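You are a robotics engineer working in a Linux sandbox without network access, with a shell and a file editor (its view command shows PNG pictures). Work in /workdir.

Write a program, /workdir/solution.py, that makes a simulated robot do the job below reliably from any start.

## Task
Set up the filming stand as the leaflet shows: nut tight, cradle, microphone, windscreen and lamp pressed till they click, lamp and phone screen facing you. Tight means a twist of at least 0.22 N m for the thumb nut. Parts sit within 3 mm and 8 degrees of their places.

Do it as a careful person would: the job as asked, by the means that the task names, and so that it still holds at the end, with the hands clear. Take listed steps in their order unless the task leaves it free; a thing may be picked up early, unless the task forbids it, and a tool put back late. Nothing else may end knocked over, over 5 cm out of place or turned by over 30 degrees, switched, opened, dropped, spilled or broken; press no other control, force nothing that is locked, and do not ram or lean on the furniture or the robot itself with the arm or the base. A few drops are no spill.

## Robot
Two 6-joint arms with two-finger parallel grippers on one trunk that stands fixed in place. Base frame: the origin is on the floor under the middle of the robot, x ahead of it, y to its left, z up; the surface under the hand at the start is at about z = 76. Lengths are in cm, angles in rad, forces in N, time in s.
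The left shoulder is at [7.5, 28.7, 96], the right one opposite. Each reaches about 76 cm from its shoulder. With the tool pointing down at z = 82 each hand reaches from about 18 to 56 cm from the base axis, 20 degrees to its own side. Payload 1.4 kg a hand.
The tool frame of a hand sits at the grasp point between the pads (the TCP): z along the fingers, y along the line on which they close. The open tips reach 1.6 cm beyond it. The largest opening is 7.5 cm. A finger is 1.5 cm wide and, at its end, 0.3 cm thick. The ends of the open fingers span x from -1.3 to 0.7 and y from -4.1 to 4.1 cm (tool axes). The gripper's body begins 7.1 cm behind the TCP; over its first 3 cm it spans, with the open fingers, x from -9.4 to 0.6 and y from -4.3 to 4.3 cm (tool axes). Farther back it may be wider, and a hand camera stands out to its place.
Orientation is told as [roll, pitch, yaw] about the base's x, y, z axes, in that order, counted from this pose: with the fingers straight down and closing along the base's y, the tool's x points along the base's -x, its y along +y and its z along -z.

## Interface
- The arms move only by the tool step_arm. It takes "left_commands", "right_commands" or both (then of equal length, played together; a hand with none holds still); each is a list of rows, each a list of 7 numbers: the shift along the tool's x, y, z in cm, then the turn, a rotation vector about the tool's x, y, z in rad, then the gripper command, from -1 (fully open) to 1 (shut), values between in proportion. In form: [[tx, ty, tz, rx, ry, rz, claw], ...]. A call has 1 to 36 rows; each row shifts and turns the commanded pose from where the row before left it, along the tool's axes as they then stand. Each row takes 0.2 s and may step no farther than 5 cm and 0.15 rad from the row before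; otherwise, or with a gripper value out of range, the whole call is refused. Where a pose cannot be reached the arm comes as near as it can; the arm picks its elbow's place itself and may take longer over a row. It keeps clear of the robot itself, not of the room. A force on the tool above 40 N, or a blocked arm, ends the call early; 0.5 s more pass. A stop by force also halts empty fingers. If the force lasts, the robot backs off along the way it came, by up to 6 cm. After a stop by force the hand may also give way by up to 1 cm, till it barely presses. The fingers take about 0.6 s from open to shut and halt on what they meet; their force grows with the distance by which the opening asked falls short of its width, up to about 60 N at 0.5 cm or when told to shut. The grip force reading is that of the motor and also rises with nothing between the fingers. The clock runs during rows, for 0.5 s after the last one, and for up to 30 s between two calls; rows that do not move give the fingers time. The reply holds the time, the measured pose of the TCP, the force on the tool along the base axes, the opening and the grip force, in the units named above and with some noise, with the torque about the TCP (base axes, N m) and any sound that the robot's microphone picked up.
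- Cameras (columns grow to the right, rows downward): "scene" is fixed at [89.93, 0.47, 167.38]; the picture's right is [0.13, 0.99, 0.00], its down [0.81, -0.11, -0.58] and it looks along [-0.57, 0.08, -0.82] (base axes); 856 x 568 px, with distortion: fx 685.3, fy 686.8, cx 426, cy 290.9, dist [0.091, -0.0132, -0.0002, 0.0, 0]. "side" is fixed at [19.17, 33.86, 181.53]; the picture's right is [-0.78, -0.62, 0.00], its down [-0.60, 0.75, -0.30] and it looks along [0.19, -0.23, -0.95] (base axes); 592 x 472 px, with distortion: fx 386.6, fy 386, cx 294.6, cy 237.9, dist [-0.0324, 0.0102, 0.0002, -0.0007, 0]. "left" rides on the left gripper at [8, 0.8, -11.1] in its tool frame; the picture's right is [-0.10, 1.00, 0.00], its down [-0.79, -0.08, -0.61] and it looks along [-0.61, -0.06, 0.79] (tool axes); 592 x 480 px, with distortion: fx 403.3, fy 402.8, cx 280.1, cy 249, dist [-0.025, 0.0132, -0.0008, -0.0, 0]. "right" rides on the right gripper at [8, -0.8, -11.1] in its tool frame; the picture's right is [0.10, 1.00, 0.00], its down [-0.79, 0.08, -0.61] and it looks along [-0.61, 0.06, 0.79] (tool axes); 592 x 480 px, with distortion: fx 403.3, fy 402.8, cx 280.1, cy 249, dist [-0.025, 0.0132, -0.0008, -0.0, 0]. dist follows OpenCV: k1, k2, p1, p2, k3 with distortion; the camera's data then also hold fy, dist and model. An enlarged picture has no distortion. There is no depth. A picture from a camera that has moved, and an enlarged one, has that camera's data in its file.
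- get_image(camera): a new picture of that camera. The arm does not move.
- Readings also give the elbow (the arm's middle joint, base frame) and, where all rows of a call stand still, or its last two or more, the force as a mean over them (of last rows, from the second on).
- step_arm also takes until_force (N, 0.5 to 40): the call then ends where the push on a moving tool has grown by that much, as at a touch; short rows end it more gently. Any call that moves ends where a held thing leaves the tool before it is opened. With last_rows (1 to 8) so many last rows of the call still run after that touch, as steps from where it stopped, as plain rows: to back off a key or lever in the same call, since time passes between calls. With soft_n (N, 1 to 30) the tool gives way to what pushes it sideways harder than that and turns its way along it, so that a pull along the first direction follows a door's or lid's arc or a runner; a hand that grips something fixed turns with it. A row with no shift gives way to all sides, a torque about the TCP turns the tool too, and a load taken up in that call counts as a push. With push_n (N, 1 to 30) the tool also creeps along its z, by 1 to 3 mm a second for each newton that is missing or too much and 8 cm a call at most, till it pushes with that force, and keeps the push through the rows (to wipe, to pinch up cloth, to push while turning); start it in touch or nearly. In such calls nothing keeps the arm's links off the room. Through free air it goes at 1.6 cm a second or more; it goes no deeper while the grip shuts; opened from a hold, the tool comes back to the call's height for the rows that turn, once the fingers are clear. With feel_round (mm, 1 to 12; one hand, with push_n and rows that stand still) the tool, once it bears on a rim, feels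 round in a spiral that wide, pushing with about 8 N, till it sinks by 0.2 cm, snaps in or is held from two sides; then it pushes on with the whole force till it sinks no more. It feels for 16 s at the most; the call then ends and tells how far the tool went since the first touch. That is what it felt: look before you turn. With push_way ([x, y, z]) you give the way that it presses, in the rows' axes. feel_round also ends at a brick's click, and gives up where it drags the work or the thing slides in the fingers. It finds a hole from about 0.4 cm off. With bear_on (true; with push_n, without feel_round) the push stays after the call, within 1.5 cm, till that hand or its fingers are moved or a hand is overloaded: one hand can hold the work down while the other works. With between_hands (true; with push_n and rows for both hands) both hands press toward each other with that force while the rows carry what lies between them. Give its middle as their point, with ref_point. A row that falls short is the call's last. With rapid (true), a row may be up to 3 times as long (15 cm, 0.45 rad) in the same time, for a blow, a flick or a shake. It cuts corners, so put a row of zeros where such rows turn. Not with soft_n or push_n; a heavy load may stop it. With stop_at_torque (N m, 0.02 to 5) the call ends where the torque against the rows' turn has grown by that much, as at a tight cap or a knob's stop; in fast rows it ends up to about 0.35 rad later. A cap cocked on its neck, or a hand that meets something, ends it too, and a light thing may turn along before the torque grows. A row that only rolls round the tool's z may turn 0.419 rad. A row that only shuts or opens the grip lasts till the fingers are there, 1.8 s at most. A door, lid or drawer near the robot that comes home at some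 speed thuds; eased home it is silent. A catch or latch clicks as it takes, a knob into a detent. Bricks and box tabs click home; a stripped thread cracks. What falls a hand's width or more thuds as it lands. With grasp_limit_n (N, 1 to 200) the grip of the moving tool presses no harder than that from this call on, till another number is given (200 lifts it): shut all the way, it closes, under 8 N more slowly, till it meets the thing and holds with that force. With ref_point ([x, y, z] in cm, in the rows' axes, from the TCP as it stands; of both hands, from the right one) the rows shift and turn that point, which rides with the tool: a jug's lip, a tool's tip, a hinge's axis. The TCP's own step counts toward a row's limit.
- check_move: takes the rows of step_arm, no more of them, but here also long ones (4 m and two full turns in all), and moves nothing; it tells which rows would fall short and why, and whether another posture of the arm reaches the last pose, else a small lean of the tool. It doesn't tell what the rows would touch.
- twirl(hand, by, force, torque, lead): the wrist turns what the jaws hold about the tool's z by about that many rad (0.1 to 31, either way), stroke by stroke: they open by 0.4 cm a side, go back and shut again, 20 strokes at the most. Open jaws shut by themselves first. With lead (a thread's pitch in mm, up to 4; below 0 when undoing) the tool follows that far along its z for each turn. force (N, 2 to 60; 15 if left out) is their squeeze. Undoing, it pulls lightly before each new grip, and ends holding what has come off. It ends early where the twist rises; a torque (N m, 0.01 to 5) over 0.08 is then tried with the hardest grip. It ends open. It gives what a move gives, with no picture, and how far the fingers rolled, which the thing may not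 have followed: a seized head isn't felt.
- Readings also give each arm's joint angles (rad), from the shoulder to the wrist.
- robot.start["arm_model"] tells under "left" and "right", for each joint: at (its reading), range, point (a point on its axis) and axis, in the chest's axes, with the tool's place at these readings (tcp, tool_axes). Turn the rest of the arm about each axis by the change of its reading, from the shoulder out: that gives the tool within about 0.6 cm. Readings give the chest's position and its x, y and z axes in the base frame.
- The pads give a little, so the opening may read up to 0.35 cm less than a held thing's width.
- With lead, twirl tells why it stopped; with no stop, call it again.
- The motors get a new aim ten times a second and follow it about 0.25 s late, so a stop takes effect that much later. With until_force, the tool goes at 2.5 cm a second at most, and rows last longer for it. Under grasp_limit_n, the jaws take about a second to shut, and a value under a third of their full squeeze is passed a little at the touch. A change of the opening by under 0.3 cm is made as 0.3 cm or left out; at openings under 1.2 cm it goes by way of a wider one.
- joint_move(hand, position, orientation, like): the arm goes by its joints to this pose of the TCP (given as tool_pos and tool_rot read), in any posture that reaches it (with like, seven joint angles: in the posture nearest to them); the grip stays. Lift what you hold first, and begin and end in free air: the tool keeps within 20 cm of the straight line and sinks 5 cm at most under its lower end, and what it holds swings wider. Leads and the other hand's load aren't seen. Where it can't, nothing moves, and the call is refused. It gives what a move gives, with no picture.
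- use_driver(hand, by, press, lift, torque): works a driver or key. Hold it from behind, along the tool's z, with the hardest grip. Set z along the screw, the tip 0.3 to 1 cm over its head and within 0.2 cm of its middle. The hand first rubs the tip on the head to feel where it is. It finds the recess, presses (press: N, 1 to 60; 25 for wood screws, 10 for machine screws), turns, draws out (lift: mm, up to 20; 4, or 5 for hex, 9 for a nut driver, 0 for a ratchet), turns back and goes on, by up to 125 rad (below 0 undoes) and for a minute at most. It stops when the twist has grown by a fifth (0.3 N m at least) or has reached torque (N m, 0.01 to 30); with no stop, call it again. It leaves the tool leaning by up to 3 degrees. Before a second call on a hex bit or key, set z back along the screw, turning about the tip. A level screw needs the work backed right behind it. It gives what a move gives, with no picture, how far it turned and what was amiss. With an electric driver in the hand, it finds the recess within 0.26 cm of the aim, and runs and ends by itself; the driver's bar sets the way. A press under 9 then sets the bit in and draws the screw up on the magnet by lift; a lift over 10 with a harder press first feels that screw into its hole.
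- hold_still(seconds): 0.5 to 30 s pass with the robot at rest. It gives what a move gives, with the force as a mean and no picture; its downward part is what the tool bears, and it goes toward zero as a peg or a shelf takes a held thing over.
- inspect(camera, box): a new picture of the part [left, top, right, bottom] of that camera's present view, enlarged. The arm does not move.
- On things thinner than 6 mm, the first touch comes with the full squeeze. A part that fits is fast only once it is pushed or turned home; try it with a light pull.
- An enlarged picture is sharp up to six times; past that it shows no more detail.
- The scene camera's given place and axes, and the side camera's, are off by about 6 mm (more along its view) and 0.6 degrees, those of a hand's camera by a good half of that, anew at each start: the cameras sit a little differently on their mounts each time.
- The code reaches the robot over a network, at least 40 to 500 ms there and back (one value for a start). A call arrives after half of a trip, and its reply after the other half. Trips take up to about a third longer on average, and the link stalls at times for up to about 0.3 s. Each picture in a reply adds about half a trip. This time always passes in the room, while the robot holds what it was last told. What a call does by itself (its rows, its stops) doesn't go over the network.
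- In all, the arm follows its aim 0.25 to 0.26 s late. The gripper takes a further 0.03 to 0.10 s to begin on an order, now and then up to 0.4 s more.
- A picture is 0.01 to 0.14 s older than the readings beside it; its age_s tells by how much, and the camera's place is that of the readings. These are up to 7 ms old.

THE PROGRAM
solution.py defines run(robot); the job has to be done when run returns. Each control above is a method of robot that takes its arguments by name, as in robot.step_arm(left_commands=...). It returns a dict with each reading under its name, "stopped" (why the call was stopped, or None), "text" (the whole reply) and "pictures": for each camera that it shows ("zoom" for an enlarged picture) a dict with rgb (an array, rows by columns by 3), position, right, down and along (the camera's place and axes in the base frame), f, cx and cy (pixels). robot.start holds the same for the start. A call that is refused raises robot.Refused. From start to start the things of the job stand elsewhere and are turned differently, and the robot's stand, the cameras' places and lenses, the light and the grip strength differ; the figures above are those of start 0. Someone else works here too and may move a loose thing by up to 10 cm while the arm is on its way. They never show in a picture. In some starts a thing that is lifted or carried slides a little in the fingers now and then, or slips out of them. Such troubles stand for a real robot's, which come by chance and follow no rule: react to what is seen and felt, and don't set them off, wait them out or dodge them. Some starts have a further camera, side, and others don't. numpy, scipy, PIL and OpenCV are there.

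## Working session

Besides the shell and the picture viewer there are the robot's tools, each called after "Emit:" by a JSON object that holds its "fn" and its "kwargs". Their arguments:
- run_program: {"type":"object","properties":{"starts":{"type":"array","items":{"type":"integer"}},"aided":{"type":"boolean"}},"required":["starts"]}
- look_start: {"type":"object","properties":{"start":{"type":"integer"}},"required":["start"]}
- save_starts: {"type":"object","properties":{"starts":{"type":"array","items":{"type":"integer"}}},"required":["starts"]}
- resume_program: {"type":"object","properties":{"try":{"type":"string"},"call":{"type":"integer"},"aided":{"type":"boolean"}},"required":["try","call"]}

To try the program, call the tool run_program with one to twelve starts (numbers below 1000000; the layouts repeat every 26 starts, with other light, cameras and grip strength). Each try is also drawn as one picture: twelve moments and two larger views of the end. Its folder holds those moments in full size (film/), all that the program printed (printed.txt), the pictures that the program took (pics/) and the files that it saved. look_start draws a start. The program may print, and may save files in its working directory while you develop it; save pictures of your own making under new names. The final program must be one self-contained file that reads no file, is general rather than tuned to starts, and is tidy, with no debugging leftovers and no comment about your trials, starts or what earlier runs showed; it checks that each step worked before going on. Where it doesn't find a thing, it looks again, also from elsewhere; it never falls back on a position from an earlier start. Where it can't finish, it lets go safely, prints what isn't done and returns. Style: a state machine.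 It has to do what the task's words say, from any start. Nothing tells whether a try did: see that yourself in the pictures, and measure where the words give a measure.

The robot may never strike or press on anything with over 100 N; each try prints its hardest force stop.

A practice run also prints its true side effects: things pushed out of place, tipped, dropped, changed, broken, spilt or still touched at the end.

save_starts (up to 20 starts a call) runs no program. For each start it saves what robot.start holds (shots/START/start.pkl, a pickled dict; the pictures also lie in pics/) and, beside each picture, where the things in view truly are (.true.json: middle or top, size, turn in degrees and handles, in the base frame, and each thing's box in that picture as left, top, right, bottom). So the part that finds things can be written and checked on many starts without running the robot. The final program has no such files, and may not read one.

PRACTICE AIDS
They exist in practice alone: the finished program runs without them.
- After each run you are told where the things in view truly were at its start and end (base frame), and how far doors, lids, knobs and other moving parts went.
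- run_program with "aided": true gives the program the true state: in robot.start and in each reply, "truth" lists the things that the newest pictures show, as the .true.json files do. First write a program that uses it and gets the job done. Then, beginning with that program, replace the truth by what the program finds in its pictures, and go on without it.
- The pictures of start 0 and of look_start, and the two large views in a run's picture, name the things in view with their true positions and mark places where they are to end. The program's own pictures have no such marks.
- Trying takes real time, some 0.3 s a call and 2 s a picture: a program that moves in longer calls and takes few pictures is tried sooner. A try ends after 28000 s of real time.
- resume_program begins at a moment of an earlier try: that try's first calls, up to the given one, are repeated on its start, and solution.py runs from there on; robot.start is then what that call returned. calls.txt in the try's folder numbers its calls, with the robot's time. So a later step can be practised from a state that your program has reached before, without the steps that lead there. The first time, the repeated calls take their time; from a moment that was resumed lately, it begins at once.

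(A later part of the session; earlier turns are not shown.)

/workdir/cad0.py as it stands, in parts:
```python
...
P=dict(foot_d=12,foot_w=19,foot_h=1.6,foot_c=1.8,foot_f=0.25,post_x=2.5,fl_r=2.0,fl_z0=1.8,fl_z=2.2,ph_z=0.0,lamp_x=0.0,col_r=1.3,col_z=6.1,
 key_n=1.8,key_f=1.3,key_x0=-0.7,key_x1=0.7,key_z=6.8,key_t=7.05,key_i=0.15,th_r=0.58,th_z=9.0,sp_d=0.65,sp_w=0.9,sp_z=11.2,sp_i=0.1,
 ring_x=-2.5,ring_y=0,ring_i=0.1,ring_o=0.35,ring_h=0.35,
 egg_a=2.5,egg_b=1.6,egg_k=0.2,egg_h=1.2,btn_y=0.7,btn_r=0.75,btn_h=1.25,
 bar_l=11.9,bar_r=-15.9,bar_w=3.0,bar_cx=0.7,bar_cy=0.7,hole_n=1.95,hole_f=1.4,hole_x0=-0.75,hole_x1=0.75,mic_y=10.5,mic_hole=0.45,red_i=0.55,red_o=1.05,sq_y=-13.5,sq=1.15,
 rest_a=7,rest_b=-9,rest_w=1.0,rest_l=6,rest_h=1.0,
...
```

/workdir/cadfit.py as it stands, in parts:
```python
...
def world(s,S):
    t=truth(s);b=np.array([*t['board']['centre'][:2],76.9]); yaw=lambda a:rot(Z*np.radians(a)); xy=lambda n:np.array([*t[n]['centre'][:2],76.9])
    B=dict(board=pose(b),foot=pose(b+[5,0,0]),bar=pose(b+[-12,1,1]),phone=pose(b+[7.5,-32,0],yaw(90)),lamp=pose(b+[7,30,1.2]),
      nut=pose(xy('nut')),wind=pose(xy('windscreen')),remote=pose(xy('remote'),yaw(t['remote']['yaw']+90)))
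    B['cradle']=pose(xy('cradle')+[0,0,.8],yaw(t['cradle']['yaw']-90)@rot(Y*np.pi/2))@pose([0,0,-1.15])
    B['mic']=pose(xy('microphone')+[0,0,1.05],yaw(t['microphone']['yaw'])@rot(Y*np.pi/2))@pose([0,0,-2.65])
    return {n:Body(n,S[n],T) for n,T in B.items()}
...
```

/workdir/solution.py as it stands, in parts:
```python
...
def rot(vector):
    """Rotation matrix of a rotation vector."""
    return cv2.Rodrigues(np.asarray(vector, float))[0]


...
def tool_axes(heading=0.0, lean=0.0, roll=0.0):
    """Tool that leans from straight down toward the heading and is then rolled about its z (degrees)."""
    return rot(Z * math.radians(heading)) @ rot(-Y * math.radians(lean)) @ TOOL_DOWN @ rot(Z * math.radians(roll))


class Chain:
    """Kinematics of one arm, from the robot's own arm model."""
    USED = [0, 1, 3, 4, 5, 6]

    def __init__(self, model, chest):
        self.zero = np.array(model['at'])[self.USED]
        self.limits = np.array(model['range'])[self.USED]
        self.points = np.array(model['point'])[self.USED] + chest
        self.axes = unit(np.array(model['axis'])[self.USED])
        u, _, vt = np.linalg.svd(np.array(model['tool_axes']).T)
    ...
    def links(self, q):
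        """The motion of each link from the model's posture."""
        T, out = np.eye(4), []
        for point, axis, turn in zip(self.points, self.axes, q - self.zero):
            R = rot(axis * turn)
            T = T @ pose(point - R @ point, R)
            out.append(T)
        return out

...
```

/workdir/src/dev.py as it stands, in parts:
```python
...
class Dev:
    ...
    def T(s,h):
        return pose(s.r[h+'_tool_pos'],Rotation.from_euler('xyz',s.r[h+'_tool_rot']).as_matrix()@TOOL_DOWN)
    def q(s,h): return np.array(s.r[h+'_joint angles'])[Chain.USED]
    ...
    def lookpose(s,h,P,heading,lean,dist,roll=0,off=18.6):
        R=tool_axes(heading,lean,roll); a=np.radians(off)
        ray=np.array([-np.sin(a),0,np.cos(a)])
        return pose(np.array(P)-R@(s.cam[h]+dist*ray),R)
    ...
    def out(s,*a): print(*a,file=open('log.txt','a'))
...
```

View /workdir/v/a.png

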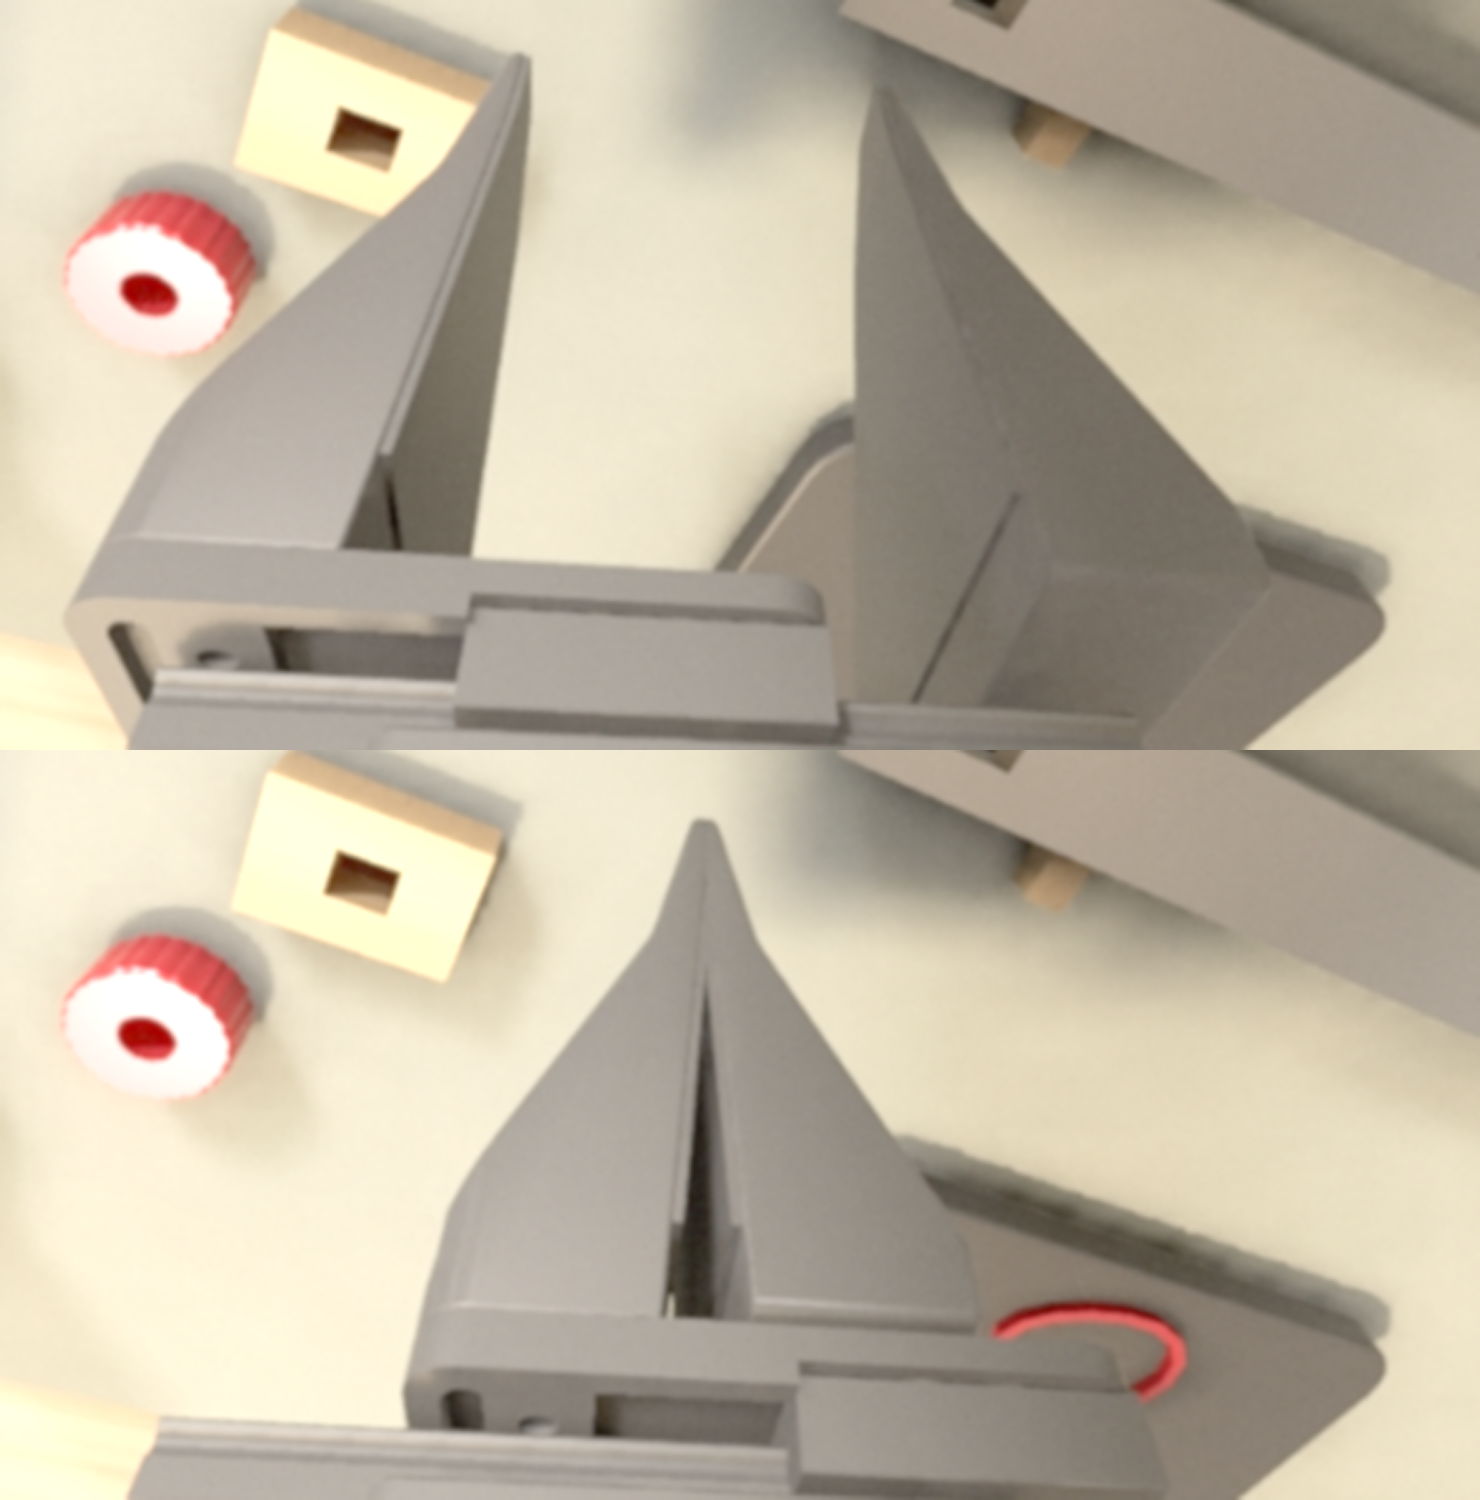

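```bash
cd /workdir && mkdir -p old && cp -r src tools.py cad0.py cadfit.py t?.py exp.py old/ && rm t?.py && cat > src/head.py <<'E'
"""Sets up the filming stand with two soft arms.

Every thing, camera and arm has a pose in one shared estimate (Belief), which is corrected by fitting the
things' edges to pictures (Fit). Arm drives a hand to a true pose against its joints' friction, Planner picks
grasps and ways, and Job is the state machine that works through the leaflet. Lengths are in cm.
"""
import math
from collections import namedtuple

import cv2
import numpy as np
from scipy.spatial import ConvexHull
from scipy.spatial.transform import Rotation

HANDS = ('left', 'right')
X, Y, Z = np.eye(3)
TOOL_DOWN = np.diag([-1.0, 1.0, -1.0])
E
cat > src/kin.py <<'E'


# ---------------------------------------------------------------- geometry (all of it takes stacks as well)

def skew(v):
    K = np.zeros(np.shape(v) + (3,))
    K[..., [2, 0, 1], [1, 2, 0]] = v
    return K - K.swapaxes(-1, -2)


def rot(vector):
    """Rotation matrix of a rotation vector."""
    K, half_turns = skew(vector), np.linalg.norm(vector, axis=-1)[..., None, None] / math.pi
    return np.eye(3) + np.sinc(half_turns) * K + 0.5 * np.sinc(half_turns / 2) ** 2 * K @ K


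def rotvec(matrix):
    return Rotation.from_matrix(matrix).as_rotvec()


def pose(position=(0, 0, 0), rotation=np.eye(3)):
    T = np.zeros(np.broadcast_shapes(np.shape(position)[:-1], np.shape(rotation)[:-2]) + (4, 4))
    T[..., :3, :3], T[..., :3, 3], T[..., 3, 3] = rotation, position, 1
    return T


def turn(axis, degrees):
    """Pose of a turn about an axis through the origin."""
    return pose(rotation=rot(np.radians(degrees)[..., None] * axis))


def inv(T):
    R = T[..., :3, :3].swapaxes(-1, -2)
    return pose(-(R @ T[..., :3, 3:])[..., 0], R)


def apply(T, points):
    """Points moved by a pose; a stack of poses gives a stack of point lists."""
    shift = T[..., :3, 3] if T.ndim == 2 or np.ndim(points) == 1 else T[..., None, :3, 3]
    return np.asarray(points, float) @ T[..., :3, :3].swapaxes(-1, -2) + shift


def screw(twist):
    """Pose reached along a twist (shift at the origin, rotation vector)."""
    K, angle = skew(twist[..., 3:]), np.linalg.norm(twist[..., 3:], axis=-1)[..., None, None] + 1e-4
    V = np.eye(3) + (1 - np.cos(angle)) / angle ** 2 * K + (angle - np.sin(angle)) / angle ** 3 * K @ K
    return pose((V @ twist[..., :3, None])[..., 0], rot(twist[..., 3:]))


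def adjoint(T):
    """Takes twists from a pose's own axes to those that it is given in."""
    A = np.zeros((6, 6))
    A[:3, :3] = A[3:, 3:] = T[:3, :3]
    A[:3, 3:] = skew(T[:3, 3]) @ T[:3, :3]
    return A


def between(A, B, shares):
    """Poses on the straight way from A to B."""
    shares = np.asarray(shares, float)[..., None]
    spin = rotvec(B[:3, :3] @ A[:3, :3].T)
    return pose(A[:3, 3] + shares * (B[:3, 3] - A[:3, 3]), rot(shares * spin) @ A[:3, :3])


def angle_between(A, B):
    cosine = ((A[..., :3, :3] * B[..., :3, :3]).sum((-1, -2)) - 1) / 2
    return np.degrees(np.arccos(np.clip(cosine, -1, 1)))


def length(v):
    return np.linalg.norm(v, axis=-1)


def unit(v):
    return np.asarray(v, float) / np.maximum(length(v), 1e-12)[..., None]


def wrap(angle):
    return (angle + math.pi) % (2 * math.pi) - math.pi


def tool_pose(position, heading=0.0, lean=0.0, roll=0.0):
    """Tool that leans from straight down toward the heading and is then rolled about its z (degrees)."""
    return pose(position) @ turn(Z, heading) @ turn(-Y, lean) @ pose(rotation=TOOL_DOWN) @ turn(Z, roll)


class Chain:
    """Kinematics of one arm, from the robot's own arm model."""
    USED = [0, 1, 3, 4, 5, 6]

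    def __init__(self, model, chest):
        self.zero = np.array(model['at'])[self.USED]
        self.limits = np.array(model['range'])[self.USED]
        self.points = np.array(model['point'])[self.USED] + chest
        self.axes = unit(np.array(model['axis'])[self.USED])
        u, _, vt = np.linalg.svd(np.array(model['tool_axes']).T)
        self.tool = pose(np.array(model['tcp']) + chest, u @ vt)
        a, b = self.axes[4:]
        self.wrist = self.points[4] + a * np.linalg.lstsq(np.c_[a, -b], self.points[5] - self.points[4], rcond=None)[0][0]

    def links(self, q):
        """The motion of each link from the model's posture."""
        R = rot((q - self.zero)[..., None] * self.axes)
        links = pose(self.points - (R @ self.points[..., None])[..., 0], R)
        for k in range(1, 6):
            links[..., k, :, :] = links[..., k - 1, :, :] @ links[..., k, :, :]
        return links

    def forward(self, q):
        return self.links(q)[..., 5, :, :] @ self.tool

    def twists(self, q):
        """The tool's twist for each joint's turn, as columns."""
        links = self.links(q)
        axes = (links[:, :3, :3] @ self.axes[..., None])[..., 0]
        points = (links[:, :3, :3] @ self.points[..., None])[..., 0] + links[:, :3, 3]
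        return np.c_[np.cross(points, axes), axes].T

    def inverse(self, T):
        """Joint angles for a tool pose, elbow up; the elbow comes out straight where it is out of reach."""
        p, w = self.points, self.axes
        radial = np.cross(w[1], Z)
        flat = lambda v: v @ radial - 1j * v[..., 2]
        motion = T @ inv(self.tool)
        wrist = apply(motion, self.wrist) - p[0]
        swing = wrap(np.arctan2(wrist[..., 1], wrist[..., 0]) - math.atan2(radial[1], radial[0]))
        back = rot(-swing[..., None] * Z)
        wrist, R = (back @ wrist[..., None])[..., 0] + p[0], back @ motion[..., :3, :3]
        pitch = np.angle(flat(R @ w[5]) / flat(w[5]))
        reach = flat(wrist - p[1]) - flat(self.wrist - p[3]) * np.exp(1j * pitch)
        upper, fore = flat(p[2] - p[1]), flat(p[3] - p[2])
        cosine = (abs(reach) ** 2 - abs(upper) ** 2 - abs(fore) ** 2) / (2 * abs(upper * fore))
        elbow = np.arccos(np.clip(cosine, -1, 1)) - np.angle(fore / upper)
        shoulder = np.angle(reach / (upper + fore * np.exp(1j * elbow)))
        R = rot(-pitch[..., None] * w[1]) @ R
        yaw = np.arctan2(R @ w[5] @ np.cross(w[4], w[5]), R @ w[5] @ w[5])
        spun = rot(-yaw[..., None] * w[4]) @ R @ w[4]
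        roll = np.arctan2(spun @ np.cross(w[5], w[4]), spun @ w[4])
        q = self.zero + np.stack([swing * w[0][2], shoulder, elbow, pitch - shoulder - elbow, yaw, roll], -1)
        return self.limits.mean(1) + wrap(q - self.limits.mean(1))

    def margin(self, q):
        """How far the joints keep from their ends, the elbow from straight and the wrist from its lock (rad)."""
        room = np.minimum(q - self.limits[:, 0], self.limits[:, 1] - q) - [0, 0, 0, 0, 0.2, 0]
        return np.minimum(room.min(-1), 0.6 * (q[..., 2] - 0.25))
E
cat > src/shape.py <<'E'


# ---------------------------------------------------------------- shapes

DARK, LIGHT, RED, METAL, WOOD = range(5)
TONES = np.array([[-1, 0], [1, 0], [0, 1], [0, 0], [0, 0.6]])  # brightness and redness


def circle(radius, sides=48):
    a = np.arange(sides) * 2 * math.pi / sides
    return radius * np.c_[np.cos(a), np.sin(a)]


def rectangle(depth, width, corner=0.0, steps=4):
    quadrants = [(1, 1), (-1, 1), (-1, -1), (1, -1)]
    if not corner:
        return np.array(quadrants) * [depth / 2, width / 2]
    arc = np.linspace(0, math.pi / 2, steps + 1)
    return np.vstack([np.multiply(s, [depth / 2 - corner, width / 2 - corner])
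                      + corner * np.c_[np.cos(arc + k * math.pi / 2), np.sin(arc + k * math.pi / 2)]
                      for k, s in enumerate(quadrants)])


def inset(outline, by):
    """A convex outline with each side moved inward."""
    side = unit(np.roll(outline, -1, 0) - outline)
    inward = np.c_[-side[:, 1], side[:, 0]]
    before = np.roll(inward, 1, 0)
    return outline + by * (inward + before) / (1 + (inward * before).sum(1, keepdims=True))


def at_height(outline, z):
    return np.c_[outline, np.full(len(outline), float(z))]


def prism(outline, profile):
    """Rings of an outline, for a profile of (inset, height)."""
    return np.array([at_height(inset(outline, by), z) for by, z in profile])


def lathe(profile, sides=48):
    """Rings of a turned body, for a profile of (radius, height)."""
    return np.array([at_height(circle(r, sides), z) for r, z in profile])


def box(x, y, z):
    """Rings of a box with these spans."""
    return prism(rectangle(x[1] - x[0], y[1] - y[0]) + [np.mean(x), np.mean(y)], [(0, z[0]), (0, z[1])])


def rod(a, b, radius):
    """Rings of a rod from a to b."""
    axes = np.linalg.svd(np.subtract(b, a)[None])[2][1:]
    return np.array([end + circle(radius, 8) @ axes for end in (a, b)])


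def rounded(bottom, top, radius):
    """Profile of a slab with rounded rims."""
    arc = [(radius * (1 - math.sin(a)), radius * (1 - math.cos(a))) for a in np.linspace(0, math.pi / 2, 4)]
    return [(by, bottom + h) for by, h in arc] + [(by, top - h) for by, h in arc[::-1]]


class Shape:
    """A thing's edges (to find it in pictures), convex solids (for hiding and clearance) and points on them."""

    def __init__(self, grain=0.5):
        self.ends, self.normals = np.zeros((2, 0, 2, 3))
        self.tones, self.drawn = np.zeros((0, 2), int), np.zeros(0, bool)
        self.grain, self.solids, self.cloud = grain, [], np.zeros((0, 3))

    def edges(self, a, b, left, right, tones, T, creases=True):
        """Edges from a to b, with the normals and tones of the faces to their left and right."""
        ends = np.stack([a, b], -2).reshape(-1, 2, 3)
        normals = np.stack([np.broadcast_to(n, np.shape(a)) for n in (left, right)], -2).reshape(-1, 2, 3)
        tones = np.stack([np.broadcast_to(t, np.shape(a)[:-1]) for t in tones], -1).reshape(-1, 2)
        sharp = creases & ((normals[:, 0] * normals[:, 1]).sum(1) < 0.55)
        self.drawn = np.r_[self.drawn, sharp | (tones[:, 0] != tones[:, 1])]
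        self.ends = np.concatenate([self.ends, apply(T, ends)])
        self.normals = np.concatenate([self.normals, normals @ T[:3, :3].T])
        self.tones = np.concatenate([self.tones, tones])
        return self

    def solid(self, rings, T=np.eye(4)):
        """The convex solid round these rings."""
        rings = apply(T, rings)
        points = rings.reshape(-1, 3)
        planes = np.unique(ConvexHull(points).equations.round(3), axis=0)
        self.solids.append((planes, points.mean(0), length(points - points.mean(0)).max()))
        spans = [*zip(points, np.roll(rings, 1, 1).reshape(-1, 3)), *zip(points, rings[1:].reshape(-1, 3))]
        dense = np.vstack([np.linspace(a, b, 2 + int(length(b - a) / self.grain)) for a, b in spans])
        self.cloud = np.r_[self.cloud, dense[np.unique((dense / self.grain * 2).round(), axis=0, return_index=True)[1]]]
        return self

    def loft(self, rings, tone, T=np.eye(4), solid=True, base=None, creases=True):
        """A skin over rings, from the lowest up; base is the tone of a surface that it rises from."""
        ahead = np.roll(rings, -1, 1)
        faces = unit(np.cross(ahead[1:] - rings[:-1], rings[1:] - ahead[:-1]))
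        band = np.broadcast_to(tone, len(faces))
        cap = np.broadcast_to(Z, faces[:1].shape)
        skin = np.concatenate([-cap if base is None else cap, faces, cap])
        tones = np.r_[band[0] if base is None else base, band, band[-1]][:, None]
        self.edges(rings, ahead, skin[1:], skin[:-1], (tones[1:], tones[:-1]), T, creases)
        self.edges(rings[:-1], rings[1:], np.roll(faces, 1, 1), faces, (band[:, None], band[:, None]), T, creases)
        return self.solid(rings[:, ::max(1, rings.shape[1] // 16)], T) if solid else self

    def mark(self, outline, z, inside, outside, T=np.eye(4)):
        """A patch or a hole's rim on a face that looks up."""
        ring = at_height(outline, z)
        return self.edges(ring, np.roll(ring, -1, 0), Z, Z, (inside, outside), T)

    def hides(self, eye, points, grow=-0.04):
        """Which points are hidden from the eye (both in the shape's frame)."""
        hidden = np.zeros(len(points), bool)
        rays = points - eye
        ways = unit(rays)
        for planes, middle, radius in self.solids:
            offset = middle - eye
            near = np.flatnonzero(offset @ offset - np.maximum(ways @ offset, 0) ** 2 < (radius + abs(grow)) ** 2)
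            if len(near):
                slope = rays[near] @ planes[:, :3].T
                cut = (grow - planes[:, 3] - planes[:, :3] @ eye) / np.where(np.abs(slope) < 1e-9, 1e-9, slope)
                enter = np.where(slope <= -1e-9, cut, 0).max(1)
                leave = np.where(slope > -1e-9, cut, 1).min(1)
                hidden[near] |= np.maximum(enter, 0) < np.minimum(leave, 1)
        return hidden

    def distance(self, points, most=4.0):
        """About how far the nearest of these points (in the shape's frame) lies outside it."""
        low, high = self.cloud.min(0) - most, self.cloud.max(0) + most
        points = points[((points > low) & (points < high)).all(1)]
        for planes, middle, radius in self.solids:
            near = points[length(points - middle) < radius + max(most, 0)]
            if len(near):
                most = min(most, (near @ planes[:, :3].T + planes[:, 3]).max(1).min())
        return most
E
cat > src/belief.py <<'E'


# ---------------------------------------------------------------- what is known of all poses

class Belief:
    """A tree of frames, with the joint covariance of six error terms for each."""

    def __init__(self):
        self.frames, self.covariance = [], np.zeros((0, 0))

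    def add(self, frame):
        self.frames.append(frame)
        self.covariance = np.pad(self.covariance, (0, 6))
        return slice(len(self.covariance) - 6, len(self.covariance))

    def values(self):
        return [frame.value for frame in self.frames]

    def set(self, values, step=None):
        """Takes up earlier values, changed by a step in the error terms."""
        for frame, value in zip(self.frames, values):
            frame.value = value
            if step is not None and step[frame.slot].any():
                frame.nudge(step[frame.slot])
        self.refresh()

    def refresh(self):
        for frame in sorted(self.frames, key=lambda f: len(f.line())):
            frame.T = frame.local() if frame.parent is None else frame.parent.T @ frame.local()

    def spread(self, frame, other, point):
        """How uncertain a point of one frame is against another frame, along x, y and z."""
        J = np.c_[np.eye(3), -skew(point)] @ (frame.jacobian() - other.jacobian())
        return np.sqrt(np.maximum(np.diag(J @ self.covariance @ J.T), 0))


class Frame:
    """A pose that rides on another; with a shape it is a thing. Its error is a twist in its parent's axes."""

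    def __init__(self, belief, name, parent=None, value=np.eye(4), shape=None, blur=-0.04):
        self.belief, self.name, self.parent, self.value, self.shape, self.blur = belief, name, parent, value, shape, blur
        self.slot = belief.add(self)
        self.T = self.basis() @ self.local()

    @property
    def position(self):
        return self.T[:3, 3]

    def basis(self):
        return np.eye(4) if self.parent is None else self.parent.T

    def line(self):
        """This frame and all that it rides on."""
        return [self] + (self.parent.line() if self.parent else [])

    def local(self):
        return self.value

    def nudge(self, step):
        self.value = screw(step) @ self.value

    def twists(self):
        return adjoint(self.basis())

    def jacobian(self):
        """Its twist in the base frame for each of the belief's error terms."""
        J = np.zeros((6, len(self.belief.covariance)))
        for frame in self.line():
            J[:, frame.slot] = frame.twists()
        return J

    def loosen(self, shift, degrees, about=None):
        """Adds doubt, along and about the axes of a pose (by default the base's axes at its own place)."""
        spreads = np.r_[np.broadcast_to(shift, 3), np.radians(np.broadcast_to(degrees, 3))]
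        A = adjoint(inv(self.basis()) @ (pose(self.position) if about is None else about)) * spreads
        self.belief.covariance[self.slot, self.slot] += A @ A.T
        return self

    def fade(self, keep):
        """Keeps only this share of its error's ties to the rest."""
        self.belief.covariance[self.slot] *= keep
        self.belief.covariance[:, self.slot] *= keep

    def put(self, parent, T):
        """Sets it at a pose in the base frame, riding on a parent and free of doubt."""
        self.parent = parent
        self.value = inv(self.basis()) @ T
        self.fade(0)
        self.belief.refresh()
        return self


class Flange(Frame):
    """Where the joints put the tool; its value is what each joint is off from its reading."""

    def __init__(self, belief, parent, chain, doubt):
        self.chain, self.reading = chain, chain.zero
        super().__init__(belief, 'flange', parent, np.zeros(6))
        belief.covariance[self.slot, self.slot] = np.diag(np.radians(doubt) ** 2)

    def local(self):
        return self.chain.forward(self.reading + self.value)

    def nudge(self, step):
        self.value = self.value + step

    def twists(self):
        return adjoint(self.basis()) @ self.chain.twists(self.reading + self.value)
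E
cat > src/vision.py <<'E'


# ---------------------------------------------------------------- seeing

EDGE_NOISE = 1.2  # pixels


def camera_pose(picture):
    u, _, vt = np.linalg.svd(np.c_[picture['right'], picture['down'], picture['along']])
    return pose(picture['position'], u @ vt)


class Lens:
    """The geometry of a picture from a camera frame."""

    def __init__(self, picture, camera):
        self.camera, self.f, self.size = camera, float(picture['f']), np.array(np.shape(picture['rgb'])[1::-1])
        self.centre = np.array([picture['cx'], picture['cy']], float) - 0.5

    def project(self, points):
        p = apply(inv(self.camera.T), points)
        return self.centre + self.f * p[..., :2] / np.maximum(p[..., 2:], 0.5), p[..., 2]

    def shows(self, points, others=(), border=4):
        """Which points lie in the picture with none of the other things before them."""
        uv, depth = self.project(points)
        shown = (depth > 3) & (uv > border).all(-1) & (uv < self.size - 1 - border).all(-1)
        for other in others:
            seen, back = np.flatnonzero(shown), inv(other.T)
            shown[seen] = ~other.shape.hides(apply(back, self.camera.position), apply(back, points[seen]), other.blur)
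        return shown


class View(Lens):
    """One picture, without distortion."""

    def __init__(self, picture, camera):
        super().__init__(picture, camera)
        rgb = np.asarray(picture['rgb'], np.uint8)
        if 'dist' in picture:
            lens = lambda fy: np.array([[self.f, 0, self.centre[0]], [0, fy, self.centre[1]], [0, 0, 1]])
            maps = cv2.initUndistortRectifyMap(lens(picture.get('fy', self.f)), np.array(picture['dist'], float), None,
                                               lens(self.f), tuple(map(int, self.size)), cv2.CV_32FC1)
            rgb = cv2.remap(rgb, *maps, cv2.INTER_CUBIC, borderMode=cv2.BORDER_REPLICATE)
        self.rgb = cv2.GaussianBlur(rgb.astype(np.float32), (0, 0), 0.7)
        self.maps = {}

    def colours(self, uv):
        flat = np.asarray(uv, np.float32).reshape(-1, uv.shape[-2], 2)
        return cv2.remap(self.rgb, flat, None, cv2.INTER_LINEAR, borderMode=cv2.BORDER_REPLICATE).reshape(*uv.shape[:-1], 3)

    def response(self, kind, direction, slack):
        """How well each pixel shows an edge of this kind (0 any, 1 brighter, 2 redder) and direction."""
        key = (kind, direction, slack)
        if key in self.maps:
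            return self.maps[key]
        if 'slopes' not in self.maps:
            log = np.log(cv2.GaussianBlur(self.rgb, (0, 0), 0.7) + 14)
            channels = log.mean(2), (log[..., 0] - log[..., 1]) * 1.5
            self.maps['slopes'] = [[cv2.Sobel(c, cv2.CV_32F, *d) / 8 for d in ((1, 0), (0, 1))] for c in channels]
        if slack:
            step = max(1, slack // 2)
            wide = cv2.dilate(self.response(kind, direction, 0), np.ones((slack + 1 | 1,) * 2, np.uint8))
            small = cv2.resize(wide, None, fx=1 / step, fy=1 / step, interpolation=cv2.INTER_AREA)
            result = cv2.GaussianBlur(small, (0, 0), 0.5 * slack / step)
        elif kind:
            gx, gy = self.maps['slopes'][kind - 1]
            angle = direction * math.pi / 8
            along = np.maximum(gx * math.cos(angle) + gy * math.sin(angle), 0)
            power = gx * gx + gy * gy + 1e-8
            aligned = along * along / power
            result = aligned * aligned * aligned * power / (power + (0.035 if kind == 1 else 0.05) ** 2)
        else:
            result = np.maximum.reduce([self.response(k, d % 16, 0) for k in (1, 2) for d in (direction, direction + 8)])
        self.maps[key] = result
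        return result


class Outline:
    """The points of a thing's edges that a view should show."""

    def __init__(self, view, body, others=(), spacing=7.0, border=4):
        self.view, self.body, shape = view, body, body.shape
        eye = apply(inv(body.T), view.camera.position)
        facing = np.einsum('nkc,nc->nk', shape.normals, unit(eye - shape.ends.mean(1)))
        front = facing > 0
        contour = front[:, 0] != front[:, 1]
        keep = np.flatnonzero(contour | (shape.drawn & (facing.min(1) > 0.1)))
        ends = apply(inv(view.camera.T) @ body.T, shape.ends[keep])
        depth = np.maximum(ends[..., 2].mean(1), 8)
        spans = view.f * length(np.cross(ends[:, 1] - ends[:, 0], unit(ends.mean(1)))) / depth + 1e-9
        total = np.r_[0, np.cumsum(spans)]
        marks = np.arange(spacing / 2, total[-1], spacing)
        k = np.searchsorted(total, marks) - 1
        a, b = shape.ends[keep[k], 0], shape.ends[keep[k], 1]
        points = a + (b - a) * ((marks - total[k]) / spans[k])[:, None]
        seen = np.flatnonzero(view.shows(apply(body.T, points), [o for o in others if o is not body], border))
        seen = seen[~shape.hides(eye, points[seen])]
        edge = keep[k[seen]]
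        self.points, self.tangents = points[seen], unit(b - a)[seen]
        contrast = (TONES[shape.tones[edge]] * (front[edge] * [1, -1])[..., None]).sum(1)
        self.kind = np.where(contrast[:, 1] != 0, 2, np.where(contrast[:, 0] != 0, 1, 0))
        self.sign = np.where(np.where(self.kind == 2, contrast[:, 1], contrast[:, 0]) < 0, -1.0, 1.0)
        self.weight = np.where(contour[edge] | (self.kind > 0), 1.0, 0.4)

    def __len__(self):
        return len(self.points)

    def place(self):
        """Pixels, edge normals (toward the brighter or redder side) and pixel motion for a twist of the thing."""
        world = apply(self.body.T, self.points)
        self.uv, depth = self.view.project(world)
        axes = self.view.camera.T[:3, :3].T
        slope = (self.uv - self.view.centre)[..., None] * axes[2]
        motion = (self.view.f * axes[:2] - slope) / np.maximum(depth, 0.5)[:, None, None]
        self.motion = np.concatenate([motion, -motion @ skew(world)], 2)
        along = unit(np.einsum('nij,nj->ni', motion, self.tangents @ self.body.T[:3, :3].T))
        self.normal = np.c_[along[:, 1], -along[:, 0]] * self.sign[:, None]
        return self

    def candidates(self, reach):
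        """The strongest edges across each point: their pixels and strengths."""
        across = np.arange(-reach - 2, reach + 3.0)
        along = np.array([-2.0, 0, 2])[:, None, None, None] * np.c_[-self.normal[:, 1], self.normal[:, 0]][:, None]
        colour = self.view.colours(self.uv[:, None] + across[:, None] * self.normal[:, None] + along).mean(0)
        step, level = colour[:, 2:] - colour[:, :-2], (colour[:, 2:] + colour[:, :-2]) / 2
        size, change = length(step), step / (level + 14)
        agrees = np.where(self.kind[:, None] == 2, change[..., 0] - change[..., 1], change.sum(2)) > 0
        contrast = length(change)[:, 1:-1]
        before, here, after = size[:, :-2], size[:, 1:-1], size[:, 2:]
        strength = contrast ** 2 / (contrast ** 2 + 0.11 ** 2) * ((here >= before) & (here > after) & (here > 3.5))
        strength *= np.where(agrees[:, 1:-1] | (self.kind[:, None] == 0), 1.0, np.where(self.kind == 1, 0.4, 0.1)[:, None])
        offset = across[2:-2] + 0.5 * (before - after) / np.minimum(before - 2 * here + after, -1e-6) * (strength > 0)
        best = np.argsort(-strength, 1)[:, :4]
        self.strengths = np.take_along_axis(strength, best, 1)
        self.found = self.uv[:, None] + np.take_along_axis(offset, best, 1)[..., None] * self.normal[:, None]
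        return self

    def misfit(self, tolerance):
        """Distance to the likeliest edge (pixels), and how far it is to be trusted."""
        gaps = ((self.found - self.uv[:, None]) * self.normal[:, None]).sum(2)
        trust = self.strengths / (1 + (gaps / tolerance) ** 2) ** 2
        rows, best = np.arange(len(gaps)), trust.argmax(1)
        return gaps[rows, best], trust[rows, best]


class Fit:
    """Changes the belief, within its doubts, till the things' edges lie on those in the views."""

    def __init__(self, belief, views, bodies, others=()):
        self.belief, self.home, self.others = belief, belief.values(), others
        self.pairs = [(v, b) for v in views for b in bodies if len(Outline(v, b, others, 9.0, -15)) > 2]
        doubts, ways = np.linalg.eigh(belief.covariance)
        root = ways * np.sqrt(np.maximum(doubts, 0))
        twists = [(b.jacobian() - v.camera.jacobian()) @ root for v, b in self.pairs]
        _, sizes, ways = np.linalg.svd(np.vstack([np.zeros((1, len(root))), *twists]), full_matrices=False)
        ways = ways[:max(1, (sizes > 1e-6).sum())].T
        self.root, self.twists = root @ ways, {pair: t @ ways for pair, t in zip(self.pairs, twists)}
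        self.state, self.information = np.zeros(ways.shape[1]), np.eye(ways.shape[1])
        self.quality, self.shares = 0.0, {}

    def set(self, state):
        self.state = state
        self.belief.set(self.home, self.root @ state)

    def outlines(self, spacing, border=4):
        made = (Outline(view, body, self.others, spacing, border) for view, body in self.pairs)
        return [o.place() for o in made if len(o) > 1]

    def guesses(self, count):
        """Likely states from a random search that narrows step by step."""
        rng, parts, outlines = np.random.default_rng(0), [], self.outlines(7.0, -15)
        for o in outlines:
            pick = np.flatnonzero(rng.random(len(o)) < max(320 / sum(map(len, outlines)), 25 / len(o)))
            direction = np.round(np.arctan2(o.normal[:, 1], o.normal[:, 0]) * 8 / math.pi).astype(int)
            group = o.kind * 16 + direction % np.where(o.kind, 16, 8)
            parts.append((o.view, o.uv[pick], o.motion[pick] @ self.twists[o.view, o.body], group[pick], o.weight[pick]))
        if not parts:
            return []
        rows = np.vstack([part[2].reshape(-1, len(self.state)) for part in parts])
        spread, ways = np.linalg.eigh(rows.T @ rows / len(rows))
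        spread = np.sqrt(np.maximum(spread, 1e-9))
        spread, ways = spread[spread > 0.8], ways[:, spread > 0.8]
        if not len(spread):
            return []
        states = np.vstack([0 * spread, 1.2 * rng.standard_normal((2500, len(spread)))])
        for slack in [s for s in (24, 14, 8, 4, 2) if s < max(0.7 * spread.max(), 5)]:
            scores = np.zeros(len(states))
            for view, uv, jacobian, groups, weight in parts:
                moved = (uv[..., None] + jacobian @ ways @ states.T + 0.5) / max(1, slack // 2)
                for g in np.unique(groups):
                    image, k = view.response(g // 16, g % 16, slack), groups == g
                    u, v = moved[k, 0].astype(int), moved[k, 1].astype(int)
                    inside = (u >= 0) & (v >= 0) & (u < image.shape[1]) & (v < image.shape[0])
                    scores += weight[k] @ np.where(inside, image[v * inside, u * inside], 0.2)
            scores = scores / sum(part[4].sum() for part in parts) - 0.006 * (states ** 2).sum(1)
            order = np.argsort(-scores)[:400]
            pixels, free, kept = states[order] * spread, np.ones(len(order), bool), []
            while free.any() and len(kept) < 24:
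                kept.append(np.argmax(free))
                free &= length(pixels - pixels[kept[-1]]) > max(0.5 * slack, 2.5)
            best = states[order[kept]]
            jitter = rng.standard_normal((60, *best.shape)) * np.minimum(0.4 * slack / spread, 0.6)
            states = np.vstack([best, *(best + jitter * rng.uniform(0.3, 1.2, (60, 1, 1)))])
        return list(best[:count] @ ways.T)

    def refine(self, tolerances, spacing):
        """Robust least squares from the present state; gives the share of the edges that is borne out."""
        self.quality, self.shares = 0.0, {}
        for tolerance in tolerances:
            outlines = [o.candidates(int(2 * tolerance + 2)) for o in self.outlines(spacing)]
            for _ in range(3):
                self.information, pull = np.eye(len(self.state)), -self.state
                for o in outlines:
                    gaps, trust = o.misfit(tolerance)
                    rows = np.einsum('ni,nij->nj', o.normal, o.motion) @ self.twists[o.view, o.body]
                    weighted = rows.T * trust * o.weight * spacing / 7 / (EDGE_NOISE * tolerance) ** 2
                    self.information, pull = self.information + weighted @ rows, pull + weighted @ gaps
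                self.set(self.state + np.linalg.solve(self.information, pull))
                outlines = [o.place() for o in outlines]
        for o in outlines:
            self.shares[o.body] = self.shares.get(o.body, 0) + np.array([o.misfit(1.8)[1] @ o.weight, o.weight.sum()])
        got, of = sum(self.shares.values(), np.zeros(2))
        self.quality = got / (of + 4)
        return self.quality

    def solve(self, count=3):
        """Searches, refines the best guesses and keeps the one that the views bear out best."""
        results = []
        for guess in [self.state, *self.guesses(count)]:
            self.set(guess)
            results.append((self.refine((3.5, 2.0, 1.3), 12.0) - 0.003 * self.state @ self.state, self.state))
        self.set(max(results, key=lambda r: r[0])[1])
        self.refine((1.6, 1.0), 6.0)
        return self

    def share(self, body):
        got, of = self.shares.get(body, (0, 0))
        return got / (of + 4)

    def keep(self):
        self.belief.covariance -= self.root @ (np.eye(len(self.state)) - np.linalg.inv(self.information)) @ self.root.T

    def drop(self):
        self.belief.set(self.home)
E
cat > src/parts.py <<'E'


# ---------------------------------------------------------------- the kit (z is up from each part's base)

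POST, RING = np.array([2.8, 0, 0]), np.array([-2.8, 0, 1.43])  # on the foot
UPRIGHT = turn(-Y, 90)  # stands a slab on its edge, its face toward -x
EGG = np.array([[1.65 * math.sin(a) * (1 - 0.22 * math.cos(a)), -2.5 * math.cos(a)] for a in np.arange(16) * math.pi / 8])


def wedge(near, far, depth):
    return np.array([[depth, far], [-depth, near], [-depth, -near], [depth, -far]]) / 2


def board_shape():
    shape = Shape(1.0).loft(box((-17, 17), (-43, 43), (-0.9, 0)), METAL)
    for y in (7, -9):
        shape.loft(prism(rectangle(5.95, 0.95), [(0, 0), (0, 0.93), (0.1, 1.03)]), WOOD, pose([-12, y, 0]), base=METAL)
    for T, outline, hole in ((pose([-4, -22, 0]), rectangle(3.2, 4.4), rectangle(1.13, 1.13)),
                             (pose([-4, 18, 0]), rectangle(3.2, 3.2), circle(0.47))):
        shape.loft(prism(outline, [(0, 0), (0, 1.21)]), WOOD, T, base=METAL).mark(hole, 1.21, DARK, METAL, T)
    shape.loft(prism(rectangle(9.2, 2.8), [(0, 0), (0, 2.2)]), WOOD, pose([7.5, -32, 0]), base=METAL)
    return shape.loft(lathe([(2.17, 0), (2.17, 1.18)]), WOOD, pose([7, 30, 0]), base=METAL)


def foot_shape():
    T = pose(POST)
    shape = Shape().loft(prism(rectangle(12, 19, 1.82), rounded(0, 1.43, 0.16)), DARK)
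    shape.loft(lathe([(1.99, 1.43), (1.99, 1.82), (1.29, 2.23)]), DARK, T, base=DARK)
    shape.loft(lathe([(1.29, 2.23), (1.29, 5.97), (1.19, 6.07)]), DARK, T, base=DARK)
    shape.loft(prism(wedge(1.88, 1.15, 1.42), [(0, 6.07), (0, 6.76), (0.1, 7.03)]), METAL, T, base=DARK)
    shape.loft(lathe([(0.59, 7.03), (0.59, 9.0)]), METAL, T, base=METAL)
    shape.loft(prism(rectangle(0.545, 1.0), [(0, 9.2), (0, 11.25), (0.08, 11.4)]), METAL, T, base=METAL)
    rim = prism(EGG, [(-0.37, 0), (-0.37, 0.4), (-0.05, 0.4), (-0.05, 0), (0.3, 0)])
    return shape.loft(rim, [RED, RED, RED, DARK], pose(RING), solid=False, base=DARK)


def remote_shape():
    return Shape().loft(prism(EGG, [(0, 0), (0, 1.17)]), LIGHT).mark(circle(0.8) + [0, 0.71], 1.24, RED, LIGHT)


def bar_shape():
    outline = np.array([[1.5, -15.9], [1.5, 11.3], [0.8, 11.9], [-0.8, 11.9], [-1.5, 11.3], [-1.5, -15.9]])
    shape = Shape().loft(prism(outline, [(0, 0), (0, 1)]), METAL)
    shape.mark(wedge(2.01, 1.26, 1.48), 1, DARK, METAL).mark(rectangle(1.15, 1.15) + [0, -13.47], 1, DARK, METAL)
    for radius, inside, outside in ((1.06, RED, METAL), (0.55, METAL, RED), (0.435, DARK, METAL)):
        shape.mark(circle(radius) + [0, 10.5], 1.02, inside, outside)
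    return shape


def nut_shape():
    return Shape().loft(lathe([(1.61, 0), (1.73, 0.12), (1.73, 1.4), (1.61, 1.52)]), RED).mark(circle(0.62), 1.52, DARK, METAL)


def cradle_shape():
    shape = Shape().loft(prism(rectangle(1.59, 7.9), [(0, 0), (0, 3.16)]), DARK).mark(rectangle(0.92, 7.28), 3.16, DARK, METAL)
    return shape.loft(prism(rectangle(1.11, 1.11), [(0.07, -0.91), (0, -0.66), (0, 0)]), METAL)


def microphone_shape():
    body = lathe([(0.95, 0), (1.03, 0.08), (1.03, 3.02), (1.03, 3.33), (1.03, 3.94), (0.95, 4.02)])
    shape = Shape().loft(body, [DARK, DARK, RED, DARK, DARK]).loft(lathe([(0.29, -0.9), (0.36, -0.71), (0.36, 0)]), METAL)
    return shape.loft(lathe([(0.8, 4.02), (0.8, 5.78), (0.52, 6.22)]), METAL, base=DARK)


def windscreen_shape():
    return Shape().loft(lathe([(1.5, 0), (1.7, 0.3), (1.7, 2.19), (1.55, 3.1), (1.09, 3.77), (0.05, 4.0)]), RED)


def phone_shape():
    T = pose(7.35 * Z) @ UPRIGHT
    shape = Shape().loft(prism(rectangle(14.7, 7.2, 0.33, 3), rounded(-0.4, 0.4, 0.31)), RED, T)
    return shape.mark(rectangle(14.0, 6.95), 0.4, DARK, RED, T)


def lamp_shape():
    T = pose(11.35 * Z) @ UPRIGHT
    outer = [(7.72, -0.96), (7.92, -0.88), (8.0, -0.68), (8.0, 0.39), (8.0, 0.65), (7.88, 0.94), (7.59, 1.06)]
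    rings = lathe([(5.89, -0.96), *outer, *[(13.61 - r, z) for r, z in outer[::-1]]], 64)
    shape = Shape(0.8).loft(rings, [DARK] * 4 + [LIGHT] * 7 + [DARK] * 3, T, solid=False, creases=False)
    for k in range(0, 64, 4):
        shape.solid(rings[[1, 3, 5, 7, 8, 10, 12, 14]][:, [k, (k + 4) % 64]].swapaxes(0, 1), T)
    return shape.loft(lathe([(1.18, 0), (1.18, 3.2)]), DARK)
E
cat > tools.py <<'E'
import pickle,json,glob,os,sys,time
ORDER='head kin shape parts hand belief vision arm world plan job'.split()
for _f in ORDER:
    if os.path.exists(f'/workdir/src/{_f}.py'): exec(compile(open(f'/workdir/src/{_f}.py').read(),f'src/{_f}.py','exec'))
np.set_printoptions(precision=2,suppress=True,linewidth=170)
def overlay(view,bodies,others=(),scale=1,flip=False,gamma=0.7):
    im=cv2.resize((255*(np.clip(view.rgb,0,255)/255)**gamma).astype(np.uint8)[:,:,::-1],None,fx=scale,fy=scale,interpolation=cv2.INTER_CUBIC).copy()
    for b in bodies:
        o=Outline(view,b,others or bodies,4.0)
        if len(o)<2: continue
        o.place().candidates(4); g,t=o.misfit(1.8)
        for p,tt in zip(o.uv,t):
            u,v=np.round((p+.5)*scale-.5).astype(int); im[v:v+2,u:u+2]=(0,255,0) if tt>.35 else (255,0,255)
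    return cv2.rotate(im,cv2.ROTATE_180) if flip else im
def sheet(ims,path,cols=3,labels=None):
    h=max(i.shape[0] for i in ims);w=max(i.shape[1] for i in ims)
    M=np.zeros(((len(ims)+cols-1)//cols*h,min(cols,len(ims))*w,3),np.uint8)
    for k,i in enumerate(ims):
        i=i.copy()
        if labels: cv2.putText(i,str(labels[k]),(3,14),cv2.FONT_HERSHEY_SIMPLEX,0.45,(0,255,255),1)
        M[k//cols*h:k//cols*h+i.shape[0],k%cols*w:k%cols*w+i.shape[1]]=i
    cv2.imwrite(path,M)
def truth(s):
    T={}
    for f in glob.glob(f'/workdir/shots/{s}/pics/*.true.json'):
        for t in json.load(open(f))['things']: T[t['name'].split()[-1]]=t
    return T
def start(s): return pickle.load(open(f'/workdir/shots/{s}/start.pkl','rb'))
def Tread(r,h): return pose(r[h+'_tool_pos'],Rotation.from_euler('xyz',r[h+'_tool_rot']).as_matrix()@TOOL_DOWN)
def true_poses(s):
    t=truth(s);b=np.array([*t['board']['centre'][:2],76.9]); xy=lambda n:pose([*t[n]['centre'][:2],76.9])
    B=dict(board=pose(b),foot=pose(b+[5,0,0]),bar=pose(b+[-12,1,1]),phone=pose(b+[7.5,-32,0])@turn(Z,90),lamp=pose(b+[7,30,1.2]),
      nut=xy('nut'),windscreen=xy('windscreen'),remote=xy('remote')@turn(Z,t['remote']['yaw']+90))
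    B['cradle']=xy('cradle')@pose([0,0,.8])@turn(Z,t['cradle']['yaw']-90)@turn(Y,90)@pose([0,0,-1.15])
    B['microphone']=xy('microphone')@pose([0,0,1.05])@turn(Z,t['microphone']['yaw'])@turn(Y,90)@pose([0,0,-2.65])
    return B
E
rm -f src/dev.py; cat > t1.py <<'E'
exec(open('tools.py').read())
st=start(12); ch=Chain(st['arm_model']['right'],np.array(st['chest position']))
rng=np.random.default_rng(0); q=ch.limits.mean(1)+rng.uniform(-.4,.4,(20000,6))*np.ptp(ch.limits,axis=1)*[.5,.6,1,1,1,1]
t=time.time(); T=ch.forward(q); print(time.time()-t); t=time.time(); q2=ch.inverse(T); print(time.time()-t); e=np.abs(q2-q).max(1); print(np.percentile(e,[50,80,90,99]))
t=time.time()
for k in range(100): ch.inverse(T[k])
print((time.time()-t)/100)
t=time.time(); S=[f() for f in (board_shape,foot_shape,remote_shape,bar_shape,nut_shape,cradle_shape,microphone_shape,windscreen_shape,phone_shape,lamp_shape)]; print(time.time()-t,[len(s.cloud) for s in S])
for s in range(26):
    st=start(s); P=true_poses(s); print(s,P['board'][:2,3],st['chest position'],np.array(st['pictures']['scene']['position']).round(0),np.array(st['pictures']['side']['position']).round(0),st['pictures']['scene']['f'])
E
python3 t1.py
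```

```text
0.07313036918640137
0.021950483322143555
[0.   0.   0.   3.14]
0.0001890110969543457
0.05512881278991699 [728, 1244, 96, 262, 152, 140, 320, 249, 568, 790]
0 [42. 10.] [0.01, -0.0, 95.97] [ 90.   0. 167.] [ 19.  34. 182.] 685.3
1 [42.  5.] [0.01, 0.0, 95.99] [ 12.  79. 141.] [ 18.   3. 182.] 662.3
2 [42. 10.] [0.02, 0.0, 96.01] [ 64. -54. 157.] [-46. -84. 209.] 523.8
3 [42.  0.] [0.0, -0.01, 96.01] [117. -66. 166.] [ 19.   7. 184.] 759.7
4 [47. 10.] [-0.01, 0.01, 96.0] [ 81.  67. 146.] [ 21.  38. 175.] 676.3
5 [37. 15.] [-0.01, 0.02, 96.01] [135.  41. 162.] [ 13.  31. 182.] 759.7
6 [42. -5.] [-0.0, 0.01, 96.0] [ 94.   4. 156.] [ 20.  30. 175.] 667.1
7 [47.  5.] [0.01, -0.02, 95.99] [ 86. -40. 153.] [  7.  29. 209.] 634.5
8 [42. 15.] [0.01, 0.0, 95.99] [-43. -72. 210.] [ 48.   8. 181.] 759.7
9 [47.  5.] [0.01, -0.01, 96.01] [ 59. -54. 167.] [ 17.  -1. 186.] 518.1
10 [52.  0.] [-0.01, -0.01, 96.01] [ 24.  66. 147.] [ 28.  15. 179.] 563.4
11 [52.  5.] [0.0, 0.01, 95.98] [107.  -3. 153.] [ 11.  21. 176.] 654.2
12 [42.  5.] [-0.0, -0.01, 96.01] [ 94. -42. 147.] [ 11.  88. 131.] 605.7
13 [42. 10.] [0.01, 0.02, 96.0] [108.  10. 138.] [-21. 141. 174.] 649.0
14 [52.  0.] [-0.0, -0.01, 96.01] [103. -47. 137.] [ 28.  28. 176.] 725.3
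15 [47.  0.] [-0.01, 0.01, 96.0] [ 91. -11. 169.] [ 24. -75. 149.] 654.8
16 [47. 10.] [0.01, -0.0, 95.98] [ 92.   5. 170.] [ 21.  -0. 187.] 678.1
17 [47. 10.] [-0.01, -0.0, 95.99] [ 54.  69. 157.] [  5.  45. 208.] 548.9
18 [37.  0.] [0.02, -0.0, 96.0] [ 85.  12. 168.] [ -4.  37. 212.] 663.1
19 [47. -5.] [-0.01, 0.0, 96.01] [ 91. -55. 193.] [ 26.  20. 178.] 759.7
20 [42.  0.] [-0.01, -0.01, 95.99] [ 92. -43. 142.] [  5.  28. 211.] 630.8
21 [52.  5.] [-0.01, 0.0, 96.0] [ 68. -68. 160.] [ 24.   7. 187.] 567.3
22 [42. -5.] [0.01, -0.01, 96.0] [ 76. -58. 149.] [  7.  32. 208.] 629.2
23 [42. -5.] [0.01, -0.01, 95.99] [-40.  78. 211.] [ 47.  -7. 216.] 759.7
24 [37.  0.] [-0.01, -0.02, 95.98] [ 85. -51. 141.] [ -8.  27. 207.] 721.1
25 [37. 15.] [-0.01, -0.01, 96.0] [ 85.  32. 158.] [  1.  37. 210.] 633.9
```

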